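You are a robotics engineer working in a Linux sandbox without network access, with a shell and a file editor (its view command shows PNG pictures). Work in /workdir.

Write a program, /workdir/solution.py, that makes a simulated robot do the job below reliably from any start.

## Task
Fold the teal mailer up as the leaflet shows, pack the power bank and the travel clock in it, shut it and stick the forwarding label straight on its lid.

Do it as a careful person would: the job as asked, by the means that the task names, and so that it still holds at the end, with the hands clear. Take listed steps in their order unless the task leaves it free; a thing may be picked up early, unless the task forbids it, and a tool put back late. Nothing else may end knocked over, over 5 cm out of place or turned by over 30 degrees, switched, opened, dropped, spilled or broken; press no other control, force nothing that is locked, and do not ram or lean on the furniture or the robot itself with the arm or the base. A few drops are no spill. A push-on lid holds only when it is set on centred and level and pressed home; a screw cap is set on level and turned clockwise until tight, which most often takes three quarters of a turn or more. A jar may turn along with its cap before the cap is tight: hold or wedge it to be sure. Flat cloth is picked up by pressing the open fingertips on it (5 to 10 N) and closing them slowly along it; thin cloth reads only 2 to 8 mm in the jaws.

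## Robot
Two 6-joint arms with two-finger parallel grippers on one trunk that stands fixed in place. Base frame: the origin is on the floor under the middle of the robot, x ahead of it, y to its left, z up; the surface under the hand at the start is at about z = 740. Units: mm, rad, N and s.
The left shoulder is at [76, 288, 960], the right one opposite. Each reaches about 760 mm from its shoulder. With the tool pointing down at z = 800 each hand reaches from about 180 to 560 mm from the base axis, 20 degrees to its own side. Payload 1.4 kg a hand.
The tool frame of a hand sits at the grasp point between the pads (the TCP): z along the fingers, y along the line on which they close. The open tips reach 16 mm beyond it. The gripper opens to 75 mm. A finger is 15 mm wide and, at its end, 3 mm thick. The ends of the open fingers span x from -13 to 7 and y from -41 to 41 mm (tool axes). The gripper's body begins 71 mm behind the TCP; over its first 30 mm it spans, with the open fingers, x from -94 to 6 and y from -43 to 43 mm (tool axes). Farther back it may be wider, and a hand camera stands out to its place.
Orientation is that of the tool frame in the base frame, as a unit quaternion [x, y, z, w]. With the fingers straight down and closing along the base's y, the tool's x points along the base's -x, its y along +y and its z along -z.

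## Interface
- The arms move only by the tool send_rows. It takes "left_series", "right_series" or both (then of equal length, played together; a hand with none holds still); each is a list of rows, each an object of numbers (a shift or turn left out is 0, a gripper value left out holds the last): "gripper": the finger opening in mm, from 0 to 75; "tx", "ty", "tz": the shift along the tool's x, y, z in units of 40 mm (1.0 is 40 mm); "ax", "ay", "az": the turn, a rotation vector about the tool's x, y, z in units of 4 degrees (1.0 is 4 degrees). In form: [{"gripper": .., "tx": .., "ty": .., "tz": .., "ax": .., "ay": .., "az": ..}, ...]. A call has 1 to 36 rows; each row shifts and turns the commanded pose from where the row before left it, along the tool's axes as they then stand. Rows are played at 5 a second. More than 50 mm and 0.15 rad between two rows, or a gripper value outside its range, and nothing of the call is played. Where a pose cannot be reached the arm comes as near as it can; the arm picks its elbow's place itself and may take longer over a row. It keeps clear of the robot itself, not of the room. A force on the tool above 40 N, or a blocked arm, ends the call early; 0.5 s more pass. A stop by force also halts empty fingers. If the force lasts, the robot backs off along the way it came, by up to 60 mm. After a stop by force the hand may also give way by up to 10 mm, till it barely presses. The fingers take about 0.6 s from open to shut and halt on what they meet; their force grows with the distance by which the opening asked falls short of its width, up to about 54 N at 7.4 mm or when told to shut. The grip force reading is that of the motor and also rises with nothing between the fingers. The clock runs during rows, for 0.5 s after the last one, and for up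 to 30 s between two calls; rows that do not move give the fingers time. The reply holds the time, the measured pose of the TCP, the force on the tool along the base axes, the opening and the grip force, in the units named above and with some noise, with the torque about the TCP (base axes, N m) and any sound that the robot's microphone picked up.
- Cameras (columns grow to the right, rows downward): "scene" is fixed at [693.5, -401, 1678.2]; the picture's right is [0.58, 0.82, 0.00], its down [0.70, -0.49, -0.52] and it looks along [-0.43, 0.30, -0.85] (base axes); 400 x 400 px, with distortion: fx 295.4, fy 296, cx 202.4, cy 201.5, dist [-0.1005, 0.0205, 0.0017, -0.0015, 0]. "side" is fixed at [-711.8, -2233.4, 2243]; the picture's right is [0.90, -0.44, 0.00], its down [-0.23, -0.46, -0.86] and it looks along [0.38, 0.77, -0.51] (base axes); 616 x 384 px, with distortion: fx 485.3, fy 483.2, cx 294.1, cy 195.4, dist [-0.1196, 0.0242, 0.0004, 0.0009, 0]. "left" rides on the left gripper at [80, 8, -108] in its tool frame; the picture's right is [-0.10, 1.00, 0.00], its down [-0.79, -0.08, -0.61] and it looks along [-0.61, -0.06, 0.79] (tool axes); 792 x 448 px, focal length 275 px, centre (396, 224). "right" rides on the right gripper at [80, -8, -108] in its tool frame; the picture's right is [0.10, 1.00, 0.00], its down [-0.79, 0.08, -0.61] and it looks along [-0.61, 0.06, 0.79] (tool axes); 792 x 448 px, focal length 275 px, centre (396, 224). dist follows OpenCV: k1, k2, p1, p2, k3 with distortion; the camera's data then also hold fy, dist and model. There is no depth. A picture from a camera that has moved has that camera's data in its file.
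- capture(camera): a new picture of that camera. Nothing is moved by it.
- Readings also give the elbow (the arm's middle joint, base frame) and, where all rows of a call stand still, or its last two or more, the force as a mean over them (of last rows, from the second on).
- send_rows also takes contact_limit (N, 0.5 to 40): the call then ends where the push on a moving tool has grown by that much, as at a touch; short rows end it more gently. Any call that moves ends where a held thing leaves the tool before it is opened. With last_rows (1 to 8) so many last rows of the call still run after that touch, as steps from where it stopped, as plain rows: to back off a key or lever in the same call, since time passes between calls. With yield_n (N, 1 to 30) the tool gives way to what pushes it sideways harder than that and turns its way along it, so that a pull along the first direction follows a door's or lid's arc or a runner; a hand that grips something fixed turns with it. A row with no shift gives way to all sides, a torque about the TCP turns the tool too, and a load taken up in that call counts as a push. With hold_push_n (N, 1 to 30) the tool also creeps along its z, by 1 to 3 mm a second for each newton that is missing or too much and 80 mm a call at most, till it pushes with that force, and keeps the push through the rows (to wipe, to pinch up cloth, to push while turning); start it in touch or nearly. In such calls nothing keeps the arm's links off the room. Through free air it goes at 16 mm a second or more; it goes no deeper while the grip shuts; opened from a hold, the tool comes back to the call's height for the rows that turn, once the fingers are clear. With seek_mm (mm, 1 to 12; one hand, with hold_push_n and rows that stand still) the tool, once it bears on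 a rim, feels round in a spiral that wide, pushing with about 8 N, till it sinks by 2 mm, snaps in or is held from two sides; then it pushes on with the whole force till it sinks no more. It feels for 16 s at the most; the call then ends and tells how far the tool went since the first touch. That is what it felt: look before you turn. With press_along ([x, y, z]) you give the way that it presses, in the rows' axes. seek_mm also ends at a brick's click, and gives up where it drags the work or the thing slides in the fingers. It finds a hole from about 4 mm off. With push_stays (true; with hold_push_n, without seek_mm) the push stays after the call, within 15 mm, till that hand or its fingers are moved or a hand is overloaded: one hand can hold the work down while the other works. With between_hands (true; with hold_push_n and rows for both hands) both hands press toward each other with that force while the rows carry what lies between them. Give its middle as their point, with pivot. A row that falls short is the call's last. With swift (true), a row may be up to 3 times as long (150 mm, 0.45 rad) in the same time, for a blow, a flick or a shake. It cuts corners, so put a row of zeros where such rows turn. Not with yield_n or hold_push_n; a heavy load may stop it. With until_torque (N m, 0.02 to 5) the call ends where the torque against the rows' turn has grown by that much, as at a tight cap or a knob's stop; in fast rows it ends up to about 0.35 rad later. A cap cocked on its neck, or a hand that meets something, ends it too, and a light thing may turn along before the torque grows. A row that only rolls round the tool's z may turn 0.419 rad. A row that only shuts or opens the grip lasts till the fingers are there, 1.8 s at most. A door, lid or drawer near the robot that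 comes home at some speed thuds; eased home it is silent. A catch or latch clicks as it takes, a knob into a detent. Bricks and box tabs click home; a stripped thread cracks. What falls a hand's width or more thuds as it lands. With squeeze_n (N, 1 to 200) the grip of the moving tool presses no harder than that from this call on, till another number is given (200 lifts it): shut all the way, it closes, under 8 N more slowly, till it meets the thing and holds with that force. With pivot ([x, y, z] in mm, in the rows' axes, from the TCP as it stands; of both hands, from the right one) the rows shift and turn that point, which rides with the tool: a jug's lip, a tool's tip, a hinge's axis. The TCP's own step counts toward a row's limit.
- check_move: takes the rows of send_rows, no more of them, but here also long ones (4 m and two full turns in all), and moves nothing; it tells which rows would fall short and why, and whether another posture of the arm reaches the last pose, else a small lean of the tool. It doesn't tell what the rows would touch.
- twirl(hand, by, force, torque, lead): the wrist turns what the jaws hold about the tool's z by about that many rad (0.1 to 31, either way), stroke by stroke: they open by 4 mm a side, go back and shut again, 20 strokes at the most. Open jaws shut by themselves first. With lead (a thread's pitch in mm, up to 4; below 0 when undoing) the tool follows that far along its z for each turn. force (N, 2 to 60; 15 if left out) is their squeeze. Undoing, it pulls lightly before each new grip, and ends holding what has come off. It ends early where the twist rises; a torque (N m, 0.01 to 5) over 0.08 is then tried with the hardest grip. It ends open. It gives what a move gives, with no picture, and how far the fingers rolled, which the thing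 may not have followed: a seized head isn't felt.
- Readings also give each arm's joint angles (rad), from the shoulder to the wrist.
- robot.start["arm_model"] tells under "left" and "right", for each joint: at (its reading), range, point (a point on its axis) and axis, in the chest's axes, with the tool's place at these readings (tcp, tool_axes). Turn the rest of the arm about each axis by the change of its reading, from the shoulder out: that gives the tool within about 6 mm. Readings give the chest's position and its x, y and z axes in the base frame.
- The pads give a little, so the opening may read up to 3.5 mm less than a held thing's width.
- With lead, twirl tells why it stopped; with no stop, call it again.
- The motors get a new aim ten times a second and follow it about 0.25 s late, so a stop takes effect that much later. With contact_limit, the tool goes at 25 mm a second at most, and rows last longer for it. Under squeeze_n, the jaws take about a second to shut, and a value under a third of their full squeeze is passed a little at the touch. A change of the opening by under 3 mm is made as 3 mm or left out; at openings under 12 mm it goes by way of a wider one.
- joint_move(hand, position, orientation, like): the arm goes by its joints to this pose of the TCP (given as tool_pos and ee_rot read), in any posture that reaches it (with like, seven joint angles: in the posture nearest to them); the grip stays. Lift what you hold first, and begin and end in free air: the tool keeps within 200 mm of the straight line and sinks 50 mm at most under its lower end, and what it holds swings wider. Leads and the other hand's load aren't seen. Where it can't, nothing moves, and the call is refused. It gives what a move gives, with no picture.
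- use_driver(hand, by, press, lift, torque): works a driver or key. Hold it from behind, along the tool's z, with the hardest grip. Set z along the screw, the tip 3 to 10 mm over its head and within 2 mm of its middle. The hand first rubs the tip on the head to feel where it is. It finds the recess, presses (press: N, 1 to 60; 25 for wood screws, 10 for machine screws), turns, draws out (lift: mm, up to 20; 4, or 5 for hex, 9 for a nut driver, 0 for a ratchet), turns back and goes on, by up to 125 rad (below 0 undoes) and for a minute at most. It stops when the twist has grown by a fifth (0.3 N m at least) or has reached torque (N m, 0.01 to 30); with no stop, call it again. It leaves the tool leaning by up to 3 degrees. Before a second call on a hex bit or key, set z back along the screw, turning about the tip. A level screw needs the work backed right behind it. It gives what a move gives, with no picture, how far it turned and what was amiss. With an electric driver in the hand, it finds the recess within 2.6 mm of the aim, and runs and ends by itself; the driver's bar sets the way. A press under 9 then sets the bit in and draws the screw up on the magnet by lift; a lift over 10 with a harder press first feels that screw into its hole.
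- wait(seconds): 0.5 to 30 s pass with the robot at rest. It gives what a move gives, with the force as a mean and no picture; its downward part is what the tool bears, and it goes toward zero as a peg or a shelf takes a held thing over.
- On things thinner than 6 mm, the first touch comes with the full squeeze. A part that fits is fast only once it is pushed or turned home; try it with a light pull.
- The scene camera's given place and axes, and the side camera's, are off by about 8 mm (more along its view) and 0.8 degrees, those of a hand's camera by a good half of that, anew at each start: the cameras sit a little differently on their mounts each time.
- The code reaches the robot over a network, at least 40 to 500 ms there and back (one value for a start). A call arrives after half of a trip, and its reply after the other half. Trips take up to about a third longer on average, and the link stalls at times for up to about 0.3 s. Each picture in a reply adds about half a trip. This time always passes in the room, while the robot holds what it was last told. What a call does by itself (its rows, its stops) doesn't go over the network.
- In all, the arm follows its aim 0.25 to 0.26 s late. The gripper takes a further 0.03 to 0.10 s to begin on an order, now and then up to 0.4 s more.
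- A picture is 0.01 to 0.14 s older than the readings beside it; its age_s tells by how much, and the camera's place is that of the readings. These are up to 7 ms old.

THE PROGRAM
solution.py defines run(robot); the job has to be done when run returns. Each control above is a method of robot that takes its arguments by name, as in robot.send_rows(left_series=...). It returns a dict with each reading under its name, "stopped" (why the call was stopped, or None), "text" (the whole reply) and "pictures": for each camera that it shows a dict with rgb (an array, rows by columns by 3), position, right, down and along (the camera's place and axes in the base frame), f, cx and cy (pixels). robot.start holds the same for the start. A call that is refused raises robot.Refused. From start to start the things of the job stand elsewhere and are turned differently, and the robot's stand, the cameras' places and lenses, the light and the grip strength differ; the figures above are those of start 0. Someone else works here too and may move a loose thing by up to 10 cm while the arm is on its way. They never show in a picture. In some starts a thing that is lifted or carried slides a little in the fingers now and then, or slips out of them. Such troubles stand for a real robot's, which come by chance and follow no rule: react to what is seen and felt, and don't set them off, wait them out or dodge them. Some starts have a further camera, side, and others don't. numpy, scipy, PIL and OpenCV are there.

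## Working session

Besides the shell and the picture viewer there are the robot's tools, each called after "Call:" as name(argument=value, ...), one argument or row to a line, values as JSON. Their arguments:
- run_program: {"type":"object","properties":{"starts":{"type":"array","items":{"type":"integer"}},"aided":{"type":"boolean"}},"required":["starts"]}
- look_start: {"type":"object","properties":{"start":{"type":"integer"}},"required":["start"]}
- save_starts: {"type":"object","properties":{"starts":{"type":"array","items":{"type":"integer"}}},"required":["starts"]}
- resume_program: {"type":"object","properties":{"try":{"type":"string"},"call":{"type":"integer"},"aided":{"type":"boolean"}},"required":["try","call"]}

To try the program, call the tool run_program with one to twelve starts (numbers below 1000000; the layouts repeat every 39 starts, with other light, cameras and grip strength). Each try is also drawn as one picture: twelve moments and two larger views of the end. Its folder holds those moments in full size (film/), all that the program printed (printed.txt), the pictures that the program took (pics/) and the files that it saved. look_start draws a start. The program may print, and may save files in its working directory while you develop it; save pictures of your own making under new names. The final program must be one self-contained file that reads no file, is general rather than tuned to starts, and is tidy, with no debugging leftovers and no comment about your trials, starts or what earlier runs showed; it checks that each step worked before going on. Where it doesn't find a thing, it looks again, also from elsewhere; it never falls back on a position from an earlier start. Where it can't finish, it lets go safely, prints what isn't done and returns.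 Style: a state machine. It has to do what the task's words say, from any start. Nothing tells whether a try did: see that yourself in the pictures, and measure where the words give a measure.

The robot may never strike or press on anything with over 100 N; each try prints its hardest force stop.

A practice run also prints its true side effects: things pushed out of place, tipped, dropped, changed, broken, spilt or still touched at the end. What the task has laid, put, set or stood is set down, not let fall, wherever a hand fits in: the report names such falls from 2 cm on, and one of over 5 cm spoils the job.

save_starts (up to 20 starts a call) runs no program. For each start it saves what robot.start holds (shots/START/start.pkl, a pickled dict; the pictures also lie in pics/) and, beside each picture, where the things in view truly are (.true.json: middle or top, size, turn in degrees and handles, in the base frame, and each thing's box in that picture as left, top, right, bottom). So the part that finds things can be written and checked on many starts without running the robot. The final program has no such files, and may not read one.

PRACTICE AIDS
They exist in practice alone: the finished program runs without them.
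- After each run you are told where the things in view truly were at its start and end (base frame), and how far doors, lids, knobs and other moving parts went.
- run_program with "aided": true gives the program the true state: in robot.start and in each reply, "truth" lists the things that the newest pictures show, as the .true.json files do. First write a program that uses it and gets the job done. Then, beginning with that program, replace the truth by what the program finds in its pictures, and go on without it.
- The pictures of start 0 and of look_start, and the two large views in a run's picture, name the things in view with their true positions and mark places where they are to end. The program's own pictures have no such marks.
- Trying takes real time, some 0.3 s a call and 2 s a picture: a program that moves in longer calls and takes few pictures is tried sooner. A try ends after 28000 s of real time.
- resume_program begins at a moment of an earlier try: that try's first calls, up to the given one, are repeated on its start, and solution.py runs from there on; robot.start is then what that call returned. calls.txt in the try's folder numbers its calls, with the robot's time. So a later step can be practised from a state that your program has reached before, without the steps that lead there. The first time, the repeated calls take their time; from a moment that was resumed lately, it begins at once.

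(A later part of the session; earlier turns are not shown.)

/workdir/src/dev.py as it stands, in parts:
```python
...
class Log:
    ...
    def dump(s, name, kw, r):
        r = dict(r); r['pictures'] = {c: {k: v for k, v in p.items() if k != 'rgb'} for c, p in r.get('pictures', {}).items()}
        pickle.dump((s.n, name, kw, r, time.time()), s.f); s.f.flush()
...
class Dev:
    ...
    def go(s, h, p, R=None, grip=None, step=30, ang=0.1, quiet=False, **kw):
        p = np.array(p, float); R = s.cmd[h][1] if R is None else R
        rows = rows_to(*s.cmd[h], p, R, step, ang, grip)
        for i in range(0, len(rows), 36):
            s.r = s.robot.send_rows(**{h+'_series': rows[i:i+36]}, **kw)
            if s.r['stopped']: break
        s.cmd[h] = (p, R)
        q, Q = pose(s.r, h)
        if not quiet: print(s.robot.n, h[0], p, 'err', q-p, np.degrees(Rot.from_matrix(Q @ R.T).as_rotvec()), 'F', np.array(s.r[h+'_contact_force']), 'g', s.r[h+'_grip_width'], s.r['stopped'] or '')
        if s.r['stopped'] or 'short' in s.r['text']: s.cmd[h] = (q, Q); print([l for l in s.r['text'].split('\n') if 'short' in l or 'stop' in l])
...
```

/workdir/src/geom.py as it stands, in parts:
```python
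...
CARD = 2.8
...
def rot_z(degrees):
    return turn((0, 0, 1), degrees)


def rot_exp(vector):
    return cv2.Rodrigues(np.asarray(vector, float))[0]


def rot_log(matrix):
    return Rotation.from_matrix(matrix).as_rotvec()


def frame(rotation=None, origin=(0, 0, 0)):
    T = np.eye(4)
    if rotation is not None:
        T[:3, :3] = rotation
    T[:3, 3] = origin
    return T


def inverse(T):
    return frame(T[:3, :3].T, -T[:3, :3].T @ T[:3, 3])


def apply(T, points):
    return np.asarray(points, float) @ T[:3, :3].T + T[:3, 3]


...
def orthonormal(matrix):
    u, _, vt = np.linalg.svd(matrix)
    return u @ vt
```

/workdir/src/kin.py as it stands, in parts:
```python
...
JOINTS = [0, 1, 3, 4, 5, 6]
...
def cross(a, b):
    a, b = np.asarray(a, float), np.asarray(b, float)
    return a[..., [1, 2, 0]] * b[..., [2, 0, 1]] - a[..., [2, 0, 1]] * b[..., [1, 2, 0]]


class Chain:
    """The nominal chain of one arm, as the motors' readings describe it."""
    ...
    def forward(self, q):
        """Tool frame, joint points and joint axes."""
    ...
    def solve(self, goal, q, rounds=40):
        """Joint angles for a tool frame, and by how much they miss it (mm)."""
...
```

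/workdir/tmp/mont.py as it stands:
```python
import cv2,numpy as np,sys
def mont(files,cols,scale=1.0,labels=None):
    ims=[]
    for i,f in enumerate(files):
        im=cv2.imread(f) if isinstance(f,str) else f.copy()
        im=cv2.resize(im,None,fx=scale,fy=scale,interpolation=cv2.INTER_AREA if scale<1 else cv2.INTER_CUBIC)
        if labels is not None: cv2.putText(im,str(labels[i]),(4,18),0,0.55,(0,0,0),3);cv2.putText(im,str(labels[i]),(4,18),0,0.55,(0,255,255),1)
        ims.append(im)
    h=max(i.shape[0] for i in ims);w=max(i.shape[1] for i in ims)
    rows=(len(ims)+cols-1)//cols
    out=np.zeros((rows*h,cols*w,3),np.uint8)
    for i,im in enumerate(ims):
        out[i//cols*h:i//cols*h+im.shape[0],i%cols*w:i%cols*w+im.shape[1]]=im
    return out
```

```bash
cd /workdir; cat > src/model.py <<'E'


# ---------------------------------------------------------------- the mailer's shape
#
# Box frame: origin in the middle of the floor panel, in the card's middle plane; x along the long side
# (+x is the side named R), +y toward the lid, z up. Outlines are given as they lie in the flat blank.

FLOOR_X, FLOOR_Y = 88.2, 56.5
WALL = 63.0
EAR_X, WING_X = 85.0, 77.0
TOP_X, INNER_X, INNER_END = 151.2, 158.2, 217.0
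LID_Y, TUCK_Y, TUCK_END, FRONT_END = 119.5, 229.0, 286.0, 117.3


def arc(x, y, radius, start, end, count):
    return [(x + radius * np.cos(a), y + radius * np.sin(a)) for a in np.radians(np.linspace(start, end, count))]


def mirrored(half):
    return half + [(-x, y) for x, y in half[::-1]]


def blank_panels():
    """name: (parent, point on the crease, crease axis, outline)."""
    panels = {
        'floor': (None, (0, 0), (1, 0), mirrored([(FLOOR_X, -FLOOR_Y), (FLOOR_X, FLOOR_Y)])),
        'front': ('floor', (0, -FLOOR_Y), (-1, 0),
                  mirrored(arc(0, -FRONT_END, 10.5, 67, 0, 3) + [(EAR_X, -FRONT_END), (EAR_X, -FLOOR_Y)])),
        'back': ('floor', (0, FLOOR_Y), (1, 0), mirrored([(EAR_X, FLOOR_Y), (EAR_X, LID_Y)])),
        'lid': ('back', (0, LID_Y), (1, 0), mirrored([(WING_X, LID_Y), (WING_X, TUCK_Y)])),
        'tuck': ('lid', (0, TUCK_Y), (1, 0), mirrored([(72.3, TUCK_Y)] + arc(52.3, TUCK_END - 20, 20, 0, 90, 5))),
    }
    ear = [(EAR_X, 59.5), (133, 59.5), (135.5, 62), (135.5, 100), (112, 113.5), (EAR_X, 116)]
    wing = [(WING_X, 122.5), (88, 124), (102, 132), (118.5, 149.5), (130, 168), (130, 203), (WING_X, 222)]
    for side, s in (('R', 1), ('L', -1)):
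        def sided(points):
            return [(s * x, y) for x, y in points]
        for name, parent, crease, outline in (
                ('front_ear', 'front', EAR_X, [(x, -y) for x, y in ear]),
                ('back_ear', 'back', EAR_X, ear),
                ('wing', 'lid', WING_X, wing),
                ('outer', 'floor', FLOOR_X, [(FLOOR_X, -57), (TOP_X, -57), (TOP_X, 57), (FLOOR_X, 57)]),
                ('top', 'outer' + side, TOP_X, [(TOP_X, -53.2), (INNER_X, -53.2), (INNER_X, 53.2), (TOP_X, 53.2)]),
                ('inner', 'top' + side, INNER_X, [(INNER_X, -53.2), (INNER_END, -50), (INNER_END, 50), (INNER_X, 53.2)])):
            panels[name + side] = (parent, (s * crease, 0), (0, -s), sided(outline))
    return panels


class Blank:
    """Panels and creases of the mailer. A shape is an array of crease angles in degrees, one a panel."""

    def __init__(self):
        panels = blank_panels()
        self.names = list(panels)
        self.index = {name: i for i, name in enumerate(self.names)}
        self.parent = [self.index.get(p[0], -1) for p in panels.values()]
        self.pivot = np.array([(*p[1], 0) for p in panels.values()], float)
        self.axis = np.array([(*p[2], 0) for p in panels.values()], float)
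        self.outlines = [self.anticlockwise(np.array(p[3], float)) for p in panels.values()]
        self.count = len(self.names)
        self.carries = np.eye(self.count, dtype=bool)
        for i in range(1, self.count):
            self.carries[:, i] |= self.carries[:, self.parent[i]]
        self.chart = np.full((960, 960), -1, np.int8)
        for i, outline in enumerate(self.outlines):
            cv2.fillPoly(self.chart, [np.round(self.to_chart(outline) * 16).astype(np.int32)], i, shift=4)
        self.sample_edges()

    @staticmethod
    def anticlockwise(outline):
        following = np.roll(outline, -1, 0)
        area = (outline[:, 0] * following[:, 1] - outline[:, 1] * following[:, 0]).sum()
        return outline if area > 0 else outline[::-1]

    @staticmethod
    def to_chart(points):
        return (points + (240, 160)) * 2

    def panel_at(self, points):
        """The panel that holds each point of the flat blank, or -1."""
        cell = np.clip(np.round(self.to_chart(points)), 0, 959).astype(int)
        return self.chart[cell[..., 1], cell[..., 0]]

    def sample_edges(self, spacing=4.0):
        points, along, owner = [], [], []
        for i, outline in enumerate(self.outlines):
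            for a, b in zip(outline, np.roll(outline, -1, 0)):
                length = np.linalg.norm(b - a)
                count = int(round(length / spacing)) if length > 7.5 else 0
                for t in (np.arange(count) + 0.5) / max(count, 1):
                    points.append((*(a + (b - a) * t), 0))
                    along.append((*(b - a) / length, 0))
                    owner.append(i)
        self.edge, self.along, self.owner = np.array(points), np.array(along), np.array(owner)
        self.outward = np.c_[self.along[:, 1], -self.along[:, 0], self.along[:, 2]]
        self.neighbour = self.panel_at((self.edge + 0.9 * self.outward)[:, :2])

    def frames(self, shape):
        """For each panel, the transform from flat-blank coordinates to the box frame."""
        out = np.empty((self.count, 4, 4))
        out[0] = np.eye(4)
        for i in range(1, self.count):
            R = rot_exp(self.axis[i] * np.radians(shape[i]))
            out[i] = out[self.parent[i]] @ frame(R, self.pivot[i] - R @ self.pivot[i])
        return out

    def cast(self, frames, eye, targets):
        """Per panel, the fraction of the way from the eye to each target at which it is hit (inf: missed)."""
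        R, t = frames[:, :3, :3], frames[:, :3, 3]
        origin = np.einsum('kji,kj->ki', R, eye - t)
        rays = (targets - eye) @ R
        depth = -origin[:, 2:] / np.where(np.abs(rays[..., 2]) < 1e-6, 1e-6, rays[..., 2])
        hit = self.panel_at(origin[:, None, :2] + depth[..., None] * rays[..., :2])
        return np.where((hit == np.arange(self.count)[:, None]) & (depth > 0), depth, np.inf)


BLANK = Blank()
E
cat > src/edges.py <<'E'


# ---------------------------------------------------------------- pictures

class View:
    """A picture with its lens, and the colour measures that tell card, table and gripper apart."""

    def __init__(self, picture):
        self.rgb = np.asarray(picture['rgb'])[..., :3]
        self.focal = np.array([picture['f'], picture.get('fy', picture['f'])], float)
        self.centre = np.array([picture['cx'], picture['cy']], float) - 0.5
        axes = np.array([picture['right'], picture['down'], picture['along']], float).T
        self.stated = frame(orthonormal(axes), picture['position'])
        if 'dist' in picture:
            K = np.array([[self.focal[0], 0, self.centre[0]], [0, self.focal[1], self.centre[1]], [0, 0, 1]])
            self.rgb = cv2.undistort(np.ascontiguousarray(self.rgb), K, np.array(picture['dist'], float))
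        smooth = cv2.GaussianBlur(self.rgb.astype(np.float32), (0, 0), 0.7)
        r, g, b = smooth[..., 0], smooth[..., 1], smooth[..., 2]
        self.teal = (g - r) / (g + r + 20)
        self.wood = (r - b) / (r + b + 40)
        self.red, self.green = r.copy(), g.copy()
        self.size = np.array(self.rgb.shape[1::-1])

    def project(self, points):
        """Pixels of points given in the camera's frame."""
        return points[..., :2] / np.maximum(points[..., 2:], 1.0) * self.focal + self.centre

    def rays(self, pixels):
        flat = (np.asarray(pixels, float) - self.centre) / self.focal
        return np.concatenate([flat, np.ones_like(flat[..., :1])], -1)

    def inside(self, pixels, margin=3):
        return ((pixels >= margin) & (pixels < self.size - margin)).all(-1)


def sample(image, pixels):
    """Values of an image at a two-dimensional array of pixels."""
    pixels = np.clip(pixels, -1e4, 1e4).astype(np.float32)
    return cv2.remap(image, pixels[..., 0], pixels[..., 1], cv2.INTER_LINEAR, borderMode=cv2.BORDER_REPLICATE)


def peaks(strength, offsets):
    """Place and height of each row's highest peak, to a fraction of a step."""
    rows = np.arange(len(strength))
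    k = np.clip(strength.argmax(1), 1, strength.shape[1] - 2)
    a, b, c = strength[rows, k - 1], strength[rows, k], strength[rows, k + 1]
    shift = np.clip(0.5 * (a - c) / np.minimum(a - 2 * b + c, -1e-6), -1, 1)
    return offsets[k] + shift * (offsets[1] - offsets[0]), b
E
cat > tmp/calib_fit.py <<'E'
import sys,glob,pickle,json
for p in('geom','kin','model','edges'): exec(open(f'/workdir/src/{p}.py').read())
np.set_printoptions(precision=1,suppress=True,linewidth=200)
def readlog(d):
    out=[];f=open(d+'/log.pkl','rb')
    while True:
        try: out.append(pickle.load(f))
        except EOFError: return out
def pictures(d):
    """(view, camera name, last readings, call index) for each capture"""
    L=readlog(d);files=sorted(f for f in glob.glob(d+'/pics/*.png') if not f.split('/')[-1].startswith('000'))
    out=[];last=None;k=0
    for n,name,kw,r,t in L:
        if 'clock' in r: last=r
        if name=='capture':
            c=kw['camera'];p=dict(r['pictures'][c]);p['rgb']=cv2.imread(files[k])[:,:,::-1];k+=1
            out.append((View(p),c,last,n,r))
    return out
def flatfit(v,Tcb,ranges=(30,20,12,8,5,3,3)):
    B=BLANK;m=(B.neighbour<0)&(B.panel_at((B.edge+5*B.outward)[:,:2])<0)
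    E,A,N=B.edge[m],B.along[m],B.outward[m]
    for rg in ranges:
        cam=inverse(Tcb)[:3,3];facing=((cam-E)*N).sum(1)>0
        P=E+np.where(facing,-CARD/2,CARD/2)[:,None]*[0,0,1]
        X=apply(Tcb,P);u=v.project(X);t=v.project(apply(Tcb,P+A))-u;t/=np.linalg.norm(t,axis=1)[:,None]+1e-9
        n=np.c_[t[:,1],-t[:,0]];n*=np.sign(((v.project(apply(Tcb,P+N))-u)*n).sum(1))[:,None]
        s=np.arange(-rg-4,rg+4.01,0.5);Q=u[:,None]+s[None,:,None]*n[:,None]
        T,W,L=sample(v.teal,Q),sample(v.wood,Q),sample(v.red,Q)
        ok=(T[:,:-16]>0.12)&(W[:,16:]>0.1)
        G=(L[:,9:-7]-L[:,7:-9])*ok
        d,hgt=peaks(G*np.exp(-(s[8:-8]/rg)**2/4),s[8:-8])
        good=(hgt>5)&(X[:,2]>10)&v.inside(u,6)
        tgt=u+d[:,None]*n
        for it in range(4):
            X=apply(Tcb,P);u=v.project(X);r=((tgt-u)*n).sum(1);f=v.focal[0]
            J=np.c_[n*f/X[:,2:],-(n*X[:,:2]).sum(1)*f/X[:,2]**2]
            J=np.c_[J,np.cross(X,J)];wt=good/(1+(r/(0.2*rg))**2)
            H=J.T@(J*wt[:,None])
            dx=np.linalg.solve(H+np.diag([.003]*3+[30]*3)*rg,J.T@(r*wt))
            Tcb=frame(rot_exp(dx[3:]),dx[:3])@Tcb
    mm=np.abs((((v.project(apply(Tcb,P+N))-u)*n).sum(1)))
    return Tcb,good.sum(),np.median(abs(r[good])) if good.any() else 9,H,(np.where(m)[0][good],(r/mm)[good],facing[good],mm[good])
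if __name__=='__main__':
    res=[];data={}
    for d in sorted(glob.glob('/workdir/runs/006*')):
        L=readlog(d);m=[t for t in L[0][3]['truth'] if t['name']=='teal mailer'][0]
        Bx=frame(rot_z(m['yaw']),m['centre'][:2]+[740+CARD/2])
        for v,c,r,n,_ in pictures(d):
            T,k,e,H,rr=flatfit(v,inverse(v.stated)@Bx)
            Ct=Bx@inverse(T)
            if k>80 and e<.5:
                res.append(rr);data.setdefault((d,c),[]).append((n,Ct,v.stated,r,H,k))
            else: print('bad',d,c,n,k,round(e,2))
    pickle.dump(data,open('calib.pkl','wb'))
    I,Rr,F,MM=[np.concatenate(x) for x in zip(*res)]
    print('rms px',np.median(abs(Rr*MM)),'facing',np.median(Rr[F]),np.median(Rr[~F]), [np.median((Rr*MM)[(MM>a)&(MM<b)]).round(2) for a,b in((0,.6),(.6,1),(1,1.5),(1.5,9))])
    B=BLANK;key=[(B.owner[i],*B.along[i,:2].round(2)) for i in range(len(B.edge))]
    for k in dict.fromkeys(key):
        idx=[i for i in range(len(key)) if key[i]==k and (I==i).sum()>5]
        if idx and not B.names[k[0]].endswith('L'): print(B.names[k[0]],B.edge[idx[0],:2],B.edge[idx[-1],:2],np.array([np.median(Rr[np.isin(I,x)]) for x in np.array_split(idx,min(3,len(idx)))]))
E
cd tmp; python3 calib_fit.py
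```

```text
bad /workdir/runs/006_start1 right 62 132 1.3
bad /workdir/runs/006_start24 right 100 100 0.85
rms px 0.2573854473501571 facing -0.02658341893183527 -0.019076740279801854 [np.float64(-0.04), np.float64(-0.06), np.float64(0.05), np.float64(0.14)]
front [  12.5 -117.3] [   2.1 -107.6] [0.2 0.2 0.2]
front [-85.  -58.5] [-85.  -58.5] [-0.2]
back [ 85.  117.5] [ 85.  117.5] [-0.2]
back [-85.  117.5] [-85.  117.5] [-0.]
lid [ 77.  121.5] [ 77. 227.] [2.9 0.3 0.1]
lid [ 75. 229.] [-75. 229.] [-0.4 -0.4]
lid [-77. 227.] [-77.  222.9] [0.1 0.5]
tuck [ 72.3 231.1] [ 72.3 263.9] [-0.3 -0.2 -0.3]
tuck [ 71.9 267.9] [ 71.2 271.7] [-0.7 -0.8]
tuck [ 69.7 275.3] [ 67.5 278.5] [-1.1 -1. ]
tuck [ 64.8 281.2] [ 61.6 283.4] [-1.2 -1.1]
tuck [ 58.  284.9] [ 54.2 285.6] [-0.9 -0.5]
tuck [ 50.3 286. ] [-50.3 286. ] [-0.2 -0.1 -0.1]
tuck [-54.2 285.6] [-58.  284.9] [-0.5 -0.7]
tuck [-61.6 283.4] [-64.8 281.2] [-1.  -1.2]
tuck [-67.5 278.5] [-69.7 275.3] [-1.2 -1.3]
tuck [-71.2 271.7] [-71.9 267.9] [-0.8 -0.8]
tuck [-72.3 263.9] [-72.3 231.1] [-0.3 -0.3 -0.3]
front_earR [  86.9 -115.8] [ 110.1 -113.7] [-0.3 -0.1  0.1]
front_earR [ 113.7 -112.5] [ 133.8 -101. ] [-0.2 -0.1 -0.1]
front_earR [135.5 -98.1] [135.5 -63.9] [-0. -0. -0.]
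back_earR [135.5  63.9] [135.5  98.1] [0.2 0.2 0.3]
back_earR [133.8 101. ] [113.7 112.5] [0.7 0.7 0.6]
back_earR [110.1 113.7] [ 86.9 115.8] [0.9 0.5 0.1]
wingR [ 86.2 123.8] [ 86.2 123.8] [0.3]
wingR [ 89.8 125. ] [100.2 131. ] [ 0.2  0.2 -0.2]
wingR [103.4 133.5] [117.1 148. ] [-0.1  0.1 -0.3]
wingR [119.7 151.3] [128.8 166.2] [-0.3 -0.1 -0.1]
wingR [130.  169.9] [130.  201.1] [-0.1 -0.  -0. ]
wingR [128.1 203.7] [ 78.9 221.3] [-0.2 -0.1 -0.2]
outerR [137.4 -57. ] [149.2 -57. ] [ 0.1 -0.  -0.1]
outerR [151.2 -55. ] [151.2  55. ] [-0.9 -0.7]
outerR [149.2  57. ] [137.4  57. ] [0.2 0.3 0.4]
innerR [160.2 -53.1] [215.  -50.1] [-0.4 -0.2 -0.2]
innerR [217. -48.] [217.  48.] [-0.2 -0.5  0.1]
innerR [215.   50.1] [160.2  53.1] [ 0.1  0.1 -0. ]
```

```bash
cd /workdir; sed -i 's/arc(52.3, TUCK_END - 20, 20, 0, 90, 5)/arc(50, TUCK_END - 22, 22, 0, 90, 5)/; s/\[(72.3, TUCK_Y)\]/[(72, TUCK_Y)]/; s/(135.5, 62), (135.5, 100), (112, 113.5), (EAR_X, 116)/(135.6, 62), (135.6, 100.3), (112, 113.9), (EAR_X, 116)/' src/model.py
cat > tmp/calib2.py <<'E'
from calib_fit import *
from scipy.optimize import least_squares
data=pickle.load(open('calib.pkl','rb'))
def grav(ch,q):
    T,P,A=ch.forward(q)
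    # masses: upper arm, forearm, wrist, hand
    pts=[((P[1]+P[2])/2,1.3,1),((P[2]+P[3])/2,1.0,2),((P[3]+P[4])/2,.45,3),((P[4]+P[5])/2,.4,4),(apply(T,[-40,0,-100]),.7,5)]
    tau=np.zeros(6)
    for p,m,j in pts:
        for i in range(j+1): tau[i]+=np.dot(A[i],np.cross((p-P[i])/1000,[0,0,-9.81*m]))
    return tau
for (d,h),V in data.items():
    L=readlog(d);st=L[0][3];ch=Chain(st['arm_model'][h],frame(None,st['chest position']))
    def Q(r):
        T=frame(Rotation.from_quat(r[h+'_ee_rot']).as_matrix(),r[h+'_tool_pos'])
        return np.array(r[h+'_joint angles'])[JOINTS],T
    prev={};last=None
    for n,name,kw,r,t in L:
        if 'clock' in r: prev[n+1]=last;last=r
    qs=[];Ms=[];sg=[]
    for n,Ct,Cs,r,H,k in V:
        q,T=Q(r);Ms.append(inverse(T)@Cs);qq,_=ch.solve(Cs@inverse(Ms[0]),q);qs.append(q);sg.append(np.sign(q-Q(prev[n])[0]))
        e=inverse(T)@ch.forward(q)[0]
    qs=np.array(qs);sg=np.array(sg);M=Ms[0];tau=np.array([grav(ch,q) for q in qs])
    if d.endswith('1'): print(h,M[:3,3],(M[:3,:3].T).round(3).tolist(),'fk err',e[:3,3],'\ntau',tau.min(0),tau.max(0))
    def res(x,mode,raw=False):
        out=[];Mx=M@frame(rot_exp(np.radians(x[9:12])),x[6:9]);W=frame(rot_z(x[12]),[x[13],x[14],0])
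        for i,(n,Ct,Cs,r,H,k) in enumerate(V):
            dq=x[:6].copy()
            if 'g' in mode: dq+=x[15:21]*tau[i]
            if 'b' in mode: dq+=x[21:27]*np.tanh(tau[i]/0.05)
            if 'd' in mode: dq+=x[27:33]*sg[i]
            if 's' in mode: dq+=x[33:39]*(qs[i]-qs.mean(0))
            C=W@ch.forward(qs[i]+np.radians(dq))[0]@Mx
            E=inverse(Mx)
            A,B=C@E,Ct@E
            out.append(np.r_[A[:3,3]-B[:3,3],2*np.degrees(rot_log(A[:3,:3]@B[:3,:3].T))])
        out=np.array(out)
        if raw: return out
        return np.r_[out.ravel(),x/np.r_[[3]*6,[4]*3,[.5]*3,.3,.3,.3,[1]*6,[1]*6,[1]*6,[1]*6]*.5]
    for mode in ('','g','gb','gd','gbd','gbs'):
        x=least_squares(res,np.zeros(39),args=(mode,),loss='soft_l1').x;o=res(x,mode,True)
        print(d[-7:],h,mode.ljust(4),'rms',np.sqrt((o**2).mean(0)).round(2).tolist())
        if mode=='gbd': print('    off',x[:6],'mnt',x[6:12],'g',x[15:21].round(2).tolist(),'b',x[21:27].round(2).tolist(),'d',x[27:33].round(2).tolist())
E
cd tmp; python3 calib_fit.py >/dev/null; python3 calib2.py
```

```text
left [  79.9    7.6 -108.4] [[-0.093, 0.996, -0.002], [-0.789, -0.075, -0.61], [-0.607, -0.055, 0.792]] fk err [ 0.  -0.3 -0. ] 
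tau [ 0.   1.9  4.  -0.2 -0.3 -0. ] [ 0.  11.4  5.6  0.8  0.3  0. ]
_start1 left      rms [1.89, 1.04, 1.25, 0.4, 0.61, 0.41]
_start1 left g    rms [1.78, 1.03, 1.25, 0.43, 0.57, 0.41]
_start1 left gb   rms [1.77, 1.04, 1.21, 0.44, 0.55, 0.41]
_start1 left gd   rms [1.35, 0.91, 1.32, 0.48, 0.58, 0.27]
_start1 left gbd  rms [1.33, 0.91, 1.3, 0.49, 0.55, 0.27]
    off [-0.9 -0.7  0.5  0.2  0.7  1.3] mnt [-1.8 -0.3 -2.5 -0.2  0.  -0. ] g [0.0, 0.03, 0.1, 0.09, 0.35, 0.0] b [0.0, -0.08, 0.06, 0.16, -0.07, 0.1] d [-0.14, -0.21, -0.19, 0.01, -0.04, 0.06]
_start1 left gbs  rms [0.98, 1.0, 1.16, 0.49, 0.59, 0.41]
right [  81.    -7.6 -109.5] [[0.101, 0.995, 0.003], [-0.79, 0.082, -0.608], [-0.605, 0.059, 0.794]] fk err [-0.5 -0.5 -0.3] 
tau [ 0.   7.6  4.5 -0.1 -0.3 -0. ] [ 0.  12.2  5.7  0.7  0.3  0. ]
_start1 right      rms [1.89, 1.7, 1.55, 0.48, 0.7, 0.45]
_start1 right g    rms [1.36, 1.47, 1.65, 0.55, 0.64, 0.41]
_start1 right gb   rms [1.43, 1.38, 1.63, 0.63, 0.59, 0.32]
_start1 right gd   rms [1.31, 1.24, 1.51, 0.58, 0.67, 0.49]
_start1 right gbd  rms [1.43, 1.09, 1.45, 0.63, 0.63, 0.43]
    off [-2.3  1.3 -2.6  3.3 -0.2 -0.2] mnt [ 0.2  0.4 -2.  -1.  -0.  -0. ] g [-0.0, -0.03, 0.49, 0.96, -1.68, 0.03] b [0.0, 0.14, -0.27, -0.32, 0.16, 0.54] d [-0.15, 0.08, 0.16, 0.17, -0.18, 0.04]
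_start1 right gbs  rms [1.11, 1.07, 1.57, 0.65, 0.64, 0.59]
start24 left      rms [2.92, 2.35, 1.26, 1.55, 1.22, 2.03]
start24 left g    rms [2.67, 2.41, 1.19, 1.07, 0.93, 1.89]
start24 left gb   rms [2.56, 2.41, 1.16, 1.17, 0.9, 1.65]
start24 left gd   rms [2.45, 2.33, 1.05, 1.04, 1.06, 0.85]
start24 left gbd  rms [2.26, 2.23, 0.98, 1.07, 0.98, 0.74]
    off [ 3.3 -0.6 -1.4 -3.2  0.5  1.5] mnt [ 3.1  2.8 -8.3  1.   0.1 -0.2] g [-0.0, 0.05, 0.3, -1.13, -0.96, 0.05] b [-0.0, -0.07, -0.15, 0.58, -0.01, 1.11] d [-0.11, -0.13, -0.06, 0.35, 0.44, 0.59]
start24 left gbs  rms [1.94, 2.32, 0.95, 1.07, 1.06, 1.29]
start24 right      rms [1.94, 1.8, 1.83, 1.44, 0.86, 1.26]
start24 right g    rms [1.76, 1.9, 1.83, 1.29, 0.92, 1.27]
start24 right gb   rms [1.82, 1.73, 1.83, 1.31, 0.96, 1.23]
start24 right gd   rms [1.26, 1.89, 1.57, 1.01, 0.79, 0.69]
start24 right gbd  rms [1.29, 1.86, 1.54, 0.99, 0.81, 0.71]
    off [ 4.5  0.4 -1.6 -5.1  0.8 -1.7] mnt [ 3.8  0.3 -3.7  0.  -0.1 -0.3] g [-0.0, -0.03, 0.24, 0.43, 0.17, -0.01] b [0.0, 0.04, -0.17, 0.09, -0.12, -0.24] d [-0.2, -0.21, -0.24, 0.17, 0.28, 0.44]
start24 right gbs  rms [1.42, 1.64, 1.6, 1.25, 1.09, 1.1]
start28 left      rms [2.64, 2.19, 1.5, 1.38, 1.13, 1.42]
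start28 left g    rms [2.31, 2.28, 1.2, 0.87, 1.16, 1.32]
start28 left gb   rms [2.17, 2.18, 1.18, 0.83, 1.12, 1.31]
start28 left gd   rms [1.8, 1.67, 0.98, 0.82, 1.01, 0.64]
start28 left gbd  rms [1.84, 1.56, 0.93, 0.84, 0.94, 0.61]
    off [ 3.1 -0.1 -1.2 -4.3  0.7  1.1] mnt [ 1.8  0.8 15.5  1.   0.1 -0. ] g [0.0, -0.01, 0.37, -0.51, -0.6, 0.01] b [-0.0, -0.01, -0.14, 0.43, -0.16, 0.22] d [-0.21, -0.11, -0.12, 0.39, 0.41, 0.49]
start28 left gbs  rms [2.11, 1.79, 1.02, 0.81, 1.23, 0.95]
start28 right      rms [3.53, 1.87, 1.44, 0.94, 1.48, 1.26]
start28 right g    rms [2.76, 1.81, 1.42, 0.78, 1.24, 1.26]
start28 right gb   rms [2.63, 1.81, 1.46, 0.76, 1.15, 1.26]
start28 right gd   rms [2.34, 1.32, 1.47, 0.69, 1.22, 0.56]
start28 right gbd  rms [2.36, 1.31, 1.47, 0.69, 1.21, 0.55]
    off [-2.8  0.7 -3.   1.9 -0.8  0.7] mnt [ 1.2 -0.3  4.9  0.  -0.3 -0.2] g [-0.0, -0.1, 0.89, -0.46, -0.17, -0.01] b [-0.0, 0.08, -0.3, 0.15, 0.04, -0.15] d [-0.21, 0.04, -0.06, 0.28, 0.17, 0.56]
start28 right gbs  rms [2.26, 1.39, 1.49, 0.77, 1.06, 1.04]
```

```bash
cd /workdir/tmp; cat > t2.py <<'E'
from calib_fit import *
for h in('left','right'):
    Ms=[]
    for s in range(39):
        st=pickle.load(open(f'../shots/{s}/start.pkl','rb'))
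        T=frame(Rotation.from_quat(st[h+'_ee_rot']).as_matrix(),st[h+'_tool_pos'])
        Ms.append(inverse(T)@View(st['pictures'][h]).stated)
    Ms=np.array(Ms);print(h,Ms.mean(0).round(4).tolist(),Ms.std(0).round(4).tolist())
E
python3 t2.py
cat > calib3.py <<'E'
from calib_fit import *
from scipy.optimize import least_squares
data=pickle.load(open('calib.pkl','rb'))
exec(open('calib2.py').read().split('for (d,h)')[0].split("'rb'))")[1])
def mount(h):
    s=1 if h=='left' else -1
    return frame(orthonormal(np.array([[-.0985*s,.9951,0],[-.7880,-.0780*s,-.6105],[-.6075,-.0601*s,.7920]]).T),[80,8*s,-108])
for (d,h),V in data.items():
    L=readlog(d);st=L[0][3];ch=Chain(st['arm_model'][h],frame(None,st['chest position']))
    def Q(r):
        T=frame(Rotation.from_quat(r[h+'_ee_rot']).as_matrix(),r[h+'_tool_pos'])
        return np.array(r[h+'_joint angles'])[JOINTS],T
    M=mount(h)
    prev={};last=None
    for n,name,kw,r,t in L:
        if 'clock' in r: prev[n+1]=last;last=r
    qs=[];sg=[];mv=[]
    for n,Ct,Cs,r,H,k in V:
        q,T=Q(r);qq,_=ch.solve(Cs@inverse(M),q);qs.append(qq);sg.append(np.sign(q-Q(prev[n])[0]));mv.append(np.linalg.norm((Cs@inverse(M))[:3,3]-T[:3,3]))
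    qs=np.array(qs);sg=np.array(sg);tau=np.array([grav(ch,q) for q in qs])
    print('moved',np.array(mv))
    def res(x,mode,raw=False):
        out=[];Mx=M@frame(rot_exp(np.radians(x[9:12])),x[6:9]);W=frame(rot_z(x[12]),[x[13],x[14],0])
        if 'W' in mode: W=W@frame(rot_exp(np.radians([x[39],x[40],0])),[0,0,x[41]])
        for i,(n,Ct,Cs,r,H,k) in enumerate(V):
            dq=x[:6].copy()
            if 'g' in mode: dq+=x[15:21]*tau[i]
            if 'b' in mode: dq+=x[21:27]*np.tanh(tau[i]/0.05)
            if 'd' in mode: dq+=x[27:33]*sg[i]
            if 's' in mode: dq+=x[33:39]*(qs[i]-qs.mean(0))
            C=W@ch.forward(qs[i]+np.radians(dq))[0]@Mx
            E=inverse(Mx)
            A,B=C@E,Ct@E
            out.append(np.r_[A[:3,3]-B[:3,3],2*np.degrees(rot_log(A[:3,:3]@B[:3,:3].T))])
        out=np.array(out)
        if raw: return out
        return np.r_[out.ravel(),x/np.r_[[3]*6,[4]*3,[.5]*3,.3,.3,.3,[1]*6,[1]*6,[1]*6,[1]*6,1,1,5]*.5]
    for mode in ('','g','gd','gdW','gds','gbdsW'):
        x=least_squares(res,np.zeros(42),args=(mode,),loss='soft_l1').x;o=res(x,mode,True)
        print(d[-7:],h,mode.ljust(4),'rms',np.sqrt((o**2).mean(0)).round(2).tolist())
        if mode=='gbdsW': print('    off',x[:6],'mnt',x[6:12],'g',x[15:21].round(2).tolist(),'b',x[21:27].round(2).tolist(),'d',x[27:33].round(2).tolist(),'s',x[33:39],'W',x[39:])
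E
python3 calib3.py
```

```text
left [[-0.0977, -0.7867, -0.6095, 79.8346], [0.9952, -0.0771, -0.06, 7.8711], [0.0002, -0.6125, 0.7905, -107.4112], [0.0, 0.0, 0.0, 1.0]] [[0.0011, 0.0006, 0.0008, 0.1756], [0.0001, 0.0012, 0.001, 0.2324], [0.001, 0.0008, 0.0006, 0.1688], [0.0, 0.0, 0.0, 0.0]]
right [[0.0973, -0.7868, -0.6095, 79.9856], [0.9953, 0.0768, 0.0598, -7.8979], [-0.0002, -0.6124, 0.7905, -108.1808], [0.0, 0.0, 0.0, 1.0]] [[0.001, 0.0007, 0.0009, 0.837], [0.0001, 0.0011, 0.0011, 0.6427], [0.0012, 0.0009, 0.0007, 0.3674], [0.0, 0.0, 0.0, 0.0]]
moved [0.5 1.  0.9 1.5 2.3 1.2 0.5 1.5 0.6 2.2 1.3 3.  0.3 1.3 0.9 1.2 0.4 0.9 1.2 2.2 0.5 1.1 1.  0.4]
_start1 left      rms [1.78, 1.13, 1.39, 0.47, 0.8, 0.51]
_start1 left g    rms [1.63, 1.13, 1.29, 0.51, 0.71, 0.51]
_start1 left gd   rms [1.51, 0.98, 1.32, 0.47, 0.69, 0.33]
_start1 left gdW  rms [1.17, 0.92, 1.13, 0.31, 0.69, 0.31]
_start1 left gds  rms [1.21, 0.86, 1.1, 0.47, 0.67, 0.32]
_start1 left gbdsW rms [0.87, 0.77, 0.9, 0.3, 0.54, 0.38]
    off [-3.3  0.6  0.6  1.   0.6  1.8] mnt [-1.7  2.6 -5.4  0.1  0.2  0.1] g [-0.0, -0.11, -0.02, -0.27, 0.26, -0.03] b [0.0, 0.07, 0.07, 0.25, -0.03, -0.57] d [-0.14, -0.02, -0.01, -0.05, -0.13, -0.15] s [-0.6  0.1 -1.1 -1.5 -0.4 -0.2] W [-0.3 -0.8 -6.6]
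moved [1.8 1.  1.5 1.8 1.  1.4 0.9 2.5 1.  2.4 0.8 1.4 0.9 1.3 1.6 2.1 2.3 1.3 1.8 3.8 2.3 0.9 2.2]
_start1 right      rms [1.97, 1.51, 1.46, 0.65, 0.88, 0.6]
_start1 right g    rms [1.53, 1.33, 1.46, 0.66, 0.78, 0.54]
_start1 right gd   rms [1.3, 1.06, 1.41, 0.56, 0.8, 0.56]
_start1 right gdW  rms [0.99, 0.84, 0.69, 0.54, 0.64, 0.39]
_start1 right gds  rms [1.1, 0.91, 1.31, 0.66, 0.78, 0.65]
_start1 right gbdsW rms [0.86, 0.71, 0.65, 0.54, 0.53, 0.45]
    off [-7.1  2.7 -1.   2.9 -0.7 -0.2] mnt [ 0.3  2.9 -6.5 -0.4 -0.1 -0.1] g [0.0, -0.15, 0.27, 0.21, -0.34, -0.05] b [0.0, 0.27, -0.11, 0.05, 0.17, -1.19] d [-0.11, 0.01, 0.08, -0.02, -0.17, -0.09] s [-0.5  0.1 -0.9 -1.1 -0.3 -0.3] W [ 0.2 -1.4 -6.6]
moved [6.  2.7 4.2 4.3 0.7 3.5 2.2 2.8 1.2 3.9 8.8 5.3 3.  4.4 3.3 2.7 1.9 4.1 3.1 0.4 1.9 2.2 3.  2.9]
start24 left      rms [1.95, 1.17, 0.84, 0.48, 0.44, 0.49]
start24 left g    rms [1.72, 1.13, 0.87, 0.44, 0.45, 0.49]
start24 left gd   rms [1.53, 1.18, 0.8, 0.47, 0.55, 0.39]
start24 left gdW  rms [1.19, 1.04, 0.7, 0.32, 0.4, 0.3]
start24 left gds  rms [0.95, 0.94, 0.69, 0.51, 0.49, 0.48]
start24 left gbdsW rms [0.66, 0.79, 0.7, 0.33, 0.42, 0.36]
    off [ 0.3  0.   1.1 -3.5  0.4  1.1] mnt [ 3.8  4.9 -6.8 -0.3 -0.4 -0.5] g [0.0, -0.07, -0.18, 1.16, 0.13, -0.01] b [0.0, 0.01, 0.12, 0.0, 0.16, -0.11] d [-0.1, 0.0, -0.03, -0.05, -0.1, -0.11] s [-0.5 -0.1 -1.2 -0.3  0.2 -0.1] W [ 0.1 -0.8 -8.2]
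moved [2.5 0.4 1.3 3.7 1.3 0.8 1.5 2.1 1.7 2.6 3.6 0.8 0.9 2.2 2.1 4.2 3.8 0.9 0.7 2.8 2.7 4.4 1.4]
start24 right      rms [1.81, 1.38, 1.59, 0.52, 0.56, 0.52]
start24 right g    rms [1.62, 1.55, 1.58, 0.46, 0.5, 0.51]
start24 right gd   rms [1.14, 1.52, 1.41, 0.56, 0.57, 0.41]
start24 right gdW  rms [0.93, 1.17, 0.68, 0.39, 0.55, 0.32]
start24 right gds  rms [0.99, 1.39, 1.29, 0.62, 0.53, 0.57]
start24 right gbdsW rms [0.71, 1.05, 0.65, 0.4, 0.5, 0.33]
    off [ 0.1  1.3  0.7 -6.3  0.4 -2.9] mnt [ 2.1  2.9 -4.7  0.  -0.2 -0.3] g [0.0, -0.15, 0.09, 0.51, -0.02, 0.0] b [0.0, 0.14, 0.08, 0.08, 0.18, 0.02] d [-0.13, -0.05, -0.06, 0.05, -0.15, -0.1] s [-0.2  0.7 -0.9 -0.4  0.1  0. ] W [-0.4 -1.1 -3. ]
moved [4.1 2.9 4.3 5.1 1.9 2.  1.1 4.3 4.2 3.4 4.2 3.4 3.9 1.5 3.3 1.1 0.9 2.3 4.  2.7 1.  0.4 4.7 2.3]
start28 left      rms [1.69, 1.34, 0.79, 0.34, 0.46, 0.42]
start28 left g    rms [1.21, 1.4, 0.87, 0.33, 0.59, 0.43]
start28 left gd   rms [1.24, 1.16, 0.82, 0.39, 0.53, 0.38]
start28 left gdW  rms [1.05, 0.95, 0.57, 0.23, 0.26, 0.31]
start28 left gds  rms [0.81, 0.82, 0.62, 0.49, 0.53, 0.52]
start28 left gbdsW rms [0.59, 0.68, 0.41, 0.24, 0.29, 0.38]
    off [ 0.2  0.3  0.5 -3.6  0.5  0.4] mnt [ 2.5  1.8 16.6 -0.2 -0.3 -0.4] g [0.0, -0.04, -0.07, 0.42, -0.21, -0.03] b [-0.0, 0.03, 0.06, 0.1, 0.08, -0.64] d [-0.16, -0.03, -0.03, -0.05, -0.09, 0.02] s [-0.7 -0.4 -1.  -0.5 -0.1 -0.2] W [ 0.2 -0.9 -8.2]
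moved [1.4 1.5 0.5 1.4 2.1 3.5 5.2 8.6 1.9 4.8 3.2 4.1 1.8 1.5 7.9 3.7 5.5 1.5 3.2 1.3 2.2 1.9 1.2 4.6]
start28 right      rms [1.92, 1.28, 0.92, 0.32, 0.53, 0.4]
start28 right g    rms [1.39, 1.36, 1.02, 0.32, 0.52, 0.39]
start28 right gd   rms [1.22, 0.97, 0.95, 0.35, 0.55, 0.25]
start28 right gdW  rms [1.01, 0.69, 0.87, 0.28, 0.48, 0.23]
start28 right gds  rms [0.85, 0.67, 1.0, 0.39, 0.55, 0.33]
start28 right gbdsW rms [0.65, 0.51, 0.91, 0.28, 0.41, 0.36]
    off [-4.1  0.2  0.6  3.  -0.4  1.6] mnt [ 1.   2.7  0.5 -0.3 -0.2 -0.1] g [-0.0, -0.06, -0.01, 0.33, -0.52, -0.03] b [0.0, 0.02, 0.07, -0.05, 0.16, -0.72] d [-0.16, -0.07, -0.02, -0.02, -0.08, -0.11] s [-0.9 -0.3 -1.2 -0.8  0.2 -0.1] W [  0.3  -0.4 -10.9]
```

```bash
cd /workdir/tmp; cat > t3.py <<'E'
from calib_fit import *
exec(open('calib2.py').read().split('for (d,h)')[0].split("'rb'))")[1])
def mount(h):
    s=1 if h=='left' else -1
    return frame(orthonormal(np.array([[-.0975*s,.9952,0],[-.7867,-.0770*s,-.6125],[-.6095,-.06*s,.7905]]).T),[80,7.9*s,-107.8])
for d in sorted(glob.glob('/workdir/runs/006*')):
  L=readlog(d);st=L[0][3]
  for h in('left','right'):
    ch=Chain(st['arm_model'][h],frame(None,st['chest position']))
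    C=frame(Rotation.from_quat(st[h+'_ee_rot']).as_matrix(),st[h+'_tool_pos']);qc=ch.at.copy();E=[];D=[];TA=[];LG=[]
    for n,name,kw,r,t in L:
        if name=='send_rows' and h+'_series' in kw:
            if 'short' in r['text']: break
            for row in kw[h+'_series']:
                qp=qc
                C=C@frame(rot_exp(np.radians([row['ax'],row['ay'],row['az']])*4),np.array([row['tx'],row['ty'],row['tz']])*40)
                qc,_=ch.solve(C,qc)
            qm=np.array(r[h+'_joint angles'])[JOINTS]
        if name=='capture' and kw['camera']==h:
            p=r['pictures'][h];Cs=frame(orthonormal(np.array([p['right'],p['down'],p['along']]).T),p['position'])
            q,_=ch.solve(Cs@inverse(mount(h)),qc)
            E.append(np.degrees(q-qc));D.append(np.degrees(qc-qp));TA.append(grav(ch,qc));LG.append(np.degrees(q-qm))
    E=np.array(E);D=np.array(D);TA=np.array(TA);print(d[-7:],h)
    for j in range(6):
        m=abs(D[:,j])>.3
        A=np.c_[np.ones(m.sum()),-np.sign(D[m,j]),-D[m,j],TA[m,j]-TA[m,j].mean()];x=np.linalg.lstsq(A,E[m,j],rcond=1e-3)[0]
        print('  j',j,'bias,fric,lag,grav',x.round(2).tolist(),'res',(E[m,j]-A@x).std().round(2),'moved',np.std(np.array(LG)[:,j]).round(2))
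E
python3 t3.py
```

```text
_start1 left
  j 0 bias,fric,lag,grav [0.02, 0.29, 0.01, 0.0] res 0.23 moved 0.05
  j 1 bias,fric,lag,grav [-0.14, 1.06, 0.0, -0.04] res 0.3 moved 0.05
  j 2 bias,fric,lag,grav [0.44, 0.67, 0.05, 0.31] res 0.4 moved 0.09
  j 3 bias,fric,lag,grav [-0.16, 0.4, 0.19, 0.96] res 0.38 moved 0.31
  j 4 bias,fric,lag,grav [0.04, 0.59, 0.18, 1.05] res 0.15 moved 0.16
  j 5 bias,fric,lag,grav [0.12, 0.29, 0.2, -2.73] res 0.18 moved 0.28
_start1 right
  j 0 bias,fric,lag,grav [0.12, 0.18, -0.11, 0.0] res 0.05 moved 0.05
  j 1 bias,fric,lag,grav [-0.02, 1.42, -0.03, -0.02] res 0.2 moved 0.15
  j 2 bias,fric,lag,grav [0.02, 0.64, 0.0, 0.08] res 0.63 moved 0.25
  j 3 bias,fric,lag,grav [0.02, -0.11, 0.17, 2.89] res 0.2 moved 0.26
  j 4 bias,fric,lag,grav [-0.31, 0.6, 0.07, 2.36] res 0.07 moved 0.11
  j 5 bias,fric,lag,grav [0.22, 0.51, 0.12, 6.44] res 0.2 moved 0.29
start24 left
  j 0 bias,fric,lag,grav [0.11, 0.51, -0.13, 0.0] res 0.1 moved 0.06
  j 1 bias,fric,lag,grav [-0.17, 0.88, -0.0, -0.12] res 0.45 moved 0.18
  j 2 bias,fric,lag,grav [0.09, 0.48, 0.07, 0.49] res 0.47 moved 0.31
  j 3 bias,fric,lag,grav [-0.01, 0.62, 0.02, -0.25] res 0.33 moved 0.93
  j 4 bias,fric,lag,grav [0.28, 0.69, -0.0, 1.17] res 0.15 moved 0.85
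  j 5 bias,fric,lag,grav [0.03, 0.22, 0.06, 1.11] res 0.19 moved 0.98
start24 right
  j 0 bias,fric,lag,grav [-0.25, 0.11, 0.05, 0.0] res 0.31 moved 0.06
  j 1 bias,fric,lag,grav [0.39, 1.3, -0.07, -0.01] res 0.47 moved 0.07
  j 2 bias,fric,lag,grav [-0.27, 0.67, 0.0, -0.44] res 0.61 moved 0.15
  j 3 bias,fric,lag,grav [0.52, 0.32, 0.06, 0.45] res 0.54 moved 0.47
  j 4 bias,fric,lag,grav [-0.39, 0.75, 0.06, -0.56] res 0.27 moved 0.58
  j 5 bias,fric,lag,grav [-0.27, 0.26, 0.04, 26.15] res 0.35 moved 0.75
start28 left
  j 0 bias,fric,lag,grav [0.05, 0.31, -0.07, 0.0] res 0.07 moved 0.05
  j 1 bias,fric,lag,grav [0.12, 1.1, 0.01, -0.1] res 0.51 moved 0.11
  j 2 bias,fric,lag,grav [0.28, 0.49, 0.09, -0.05] res 0.3 moved 0.23
  j 3 bias,fric,lag,grav [-0.22, 0.3, 0.11, 0.17] res 0.35 moved 0.72
  j 4 bias,fric,lag,grav [-0.06, 0.53, 0.03, 0.62] res 0.12 moved 0.73
  j 5 bias,fric,lag,grav [-0.29, 0.81, -0.02, 0.49] res 0.16 moved 0.73
start28 right
  j 0 bias,fric,lag,grav [-0.15, 0.38, -0.06, 0.0] res 0.06 moved 0.06
  j 1 bias,fric,lag,grav [0.07, 1.02, 0.02, -0.15] res 0.38 moved 0.08
  j 2 bias,fric,lag,grav [0.24, 0.74, 0.0, -0.36] res 0.19 moved 0.17
  j 3 bias,fric,lag,grav [0.18, 0.48, 0.03, 0.54] res 0.19 moved 0.85
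  j 4 bias,fric,lag,grav [-0.0, 0.67, 0.01, 0.91] res 0.15 moved 0.48
  j 5 bias,fric,lag,grav [-0.05, 0.55, 0.04, 5.79] res 0.14 moved 0.74
```

```bash
cd /workdir/tmp; cat > t4.py <<'E'
from calib_fit import *
from mont import mont
def silhouette(views):
    A=np.array([v.rgb.astype(np.float32).max(-1)*2-v.rgb.min(-1) for v in views])
    return np.percentile(A,75,axis=0).astype(np.float32)
ims=[]
for d in sorted(glob.glob('/workdir/runs/006*')):
    P=pictures(d)
    for h in('left','right'):
        for g in (75,0):
            S=silhouette([v for v,c,r,n,_ in P if c==h and abs(r[h+'_grip_width']-g)<3])
            m=(cv2.GaussianBlur(S,(0,0),.6)<95).astype(np.uint8)
            tips=[]
            for x0,x1 in (((260,396),(396,530)) if g else ((330,460),)):
                ys,xs=np.nonzero(m[140:260,x0:x1]);y=ys.min();tips.append((round(xs[ys<=y+1].mean()+x0,1),y+140))
            print(d[-7:],h,g,[(float(a),int(b)) for a,b in tips])
            if d.endswith('28') or d.endswith('t1'): ims.append(np.clip(S,0,255).astype(np.uint8)[120:,100:700,None].repeat(3,2))
cv2.imwrite('a.png',mont(ims,2,1))
E
python3 t4.py
```

```text
_start1 left 75 [(326.3, 197), (470.5, 185)]
_start1 left 0 [(397.5, 191)]
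_start1 right 75 [(324.3, 183), (467.1, 195)]
_start1 right 0 [(397.0, 189)]
start24 left 75 [(319.0, 192), (462.0, 180)]
start24 left 0 [(389.5, 186)]
start24 right 75 [(319.5, 184), (465.1, 196)]
start24 right 0 [(393.5, 190)]
start28 left 75 [(307.2, 195), (477.7, 181)]
start28 left 0 [(391.1, 187)]
start28 right 75 [(318.5, 186), (471.0, 199)]
start28 right 0 [(396.0, 192)]
```

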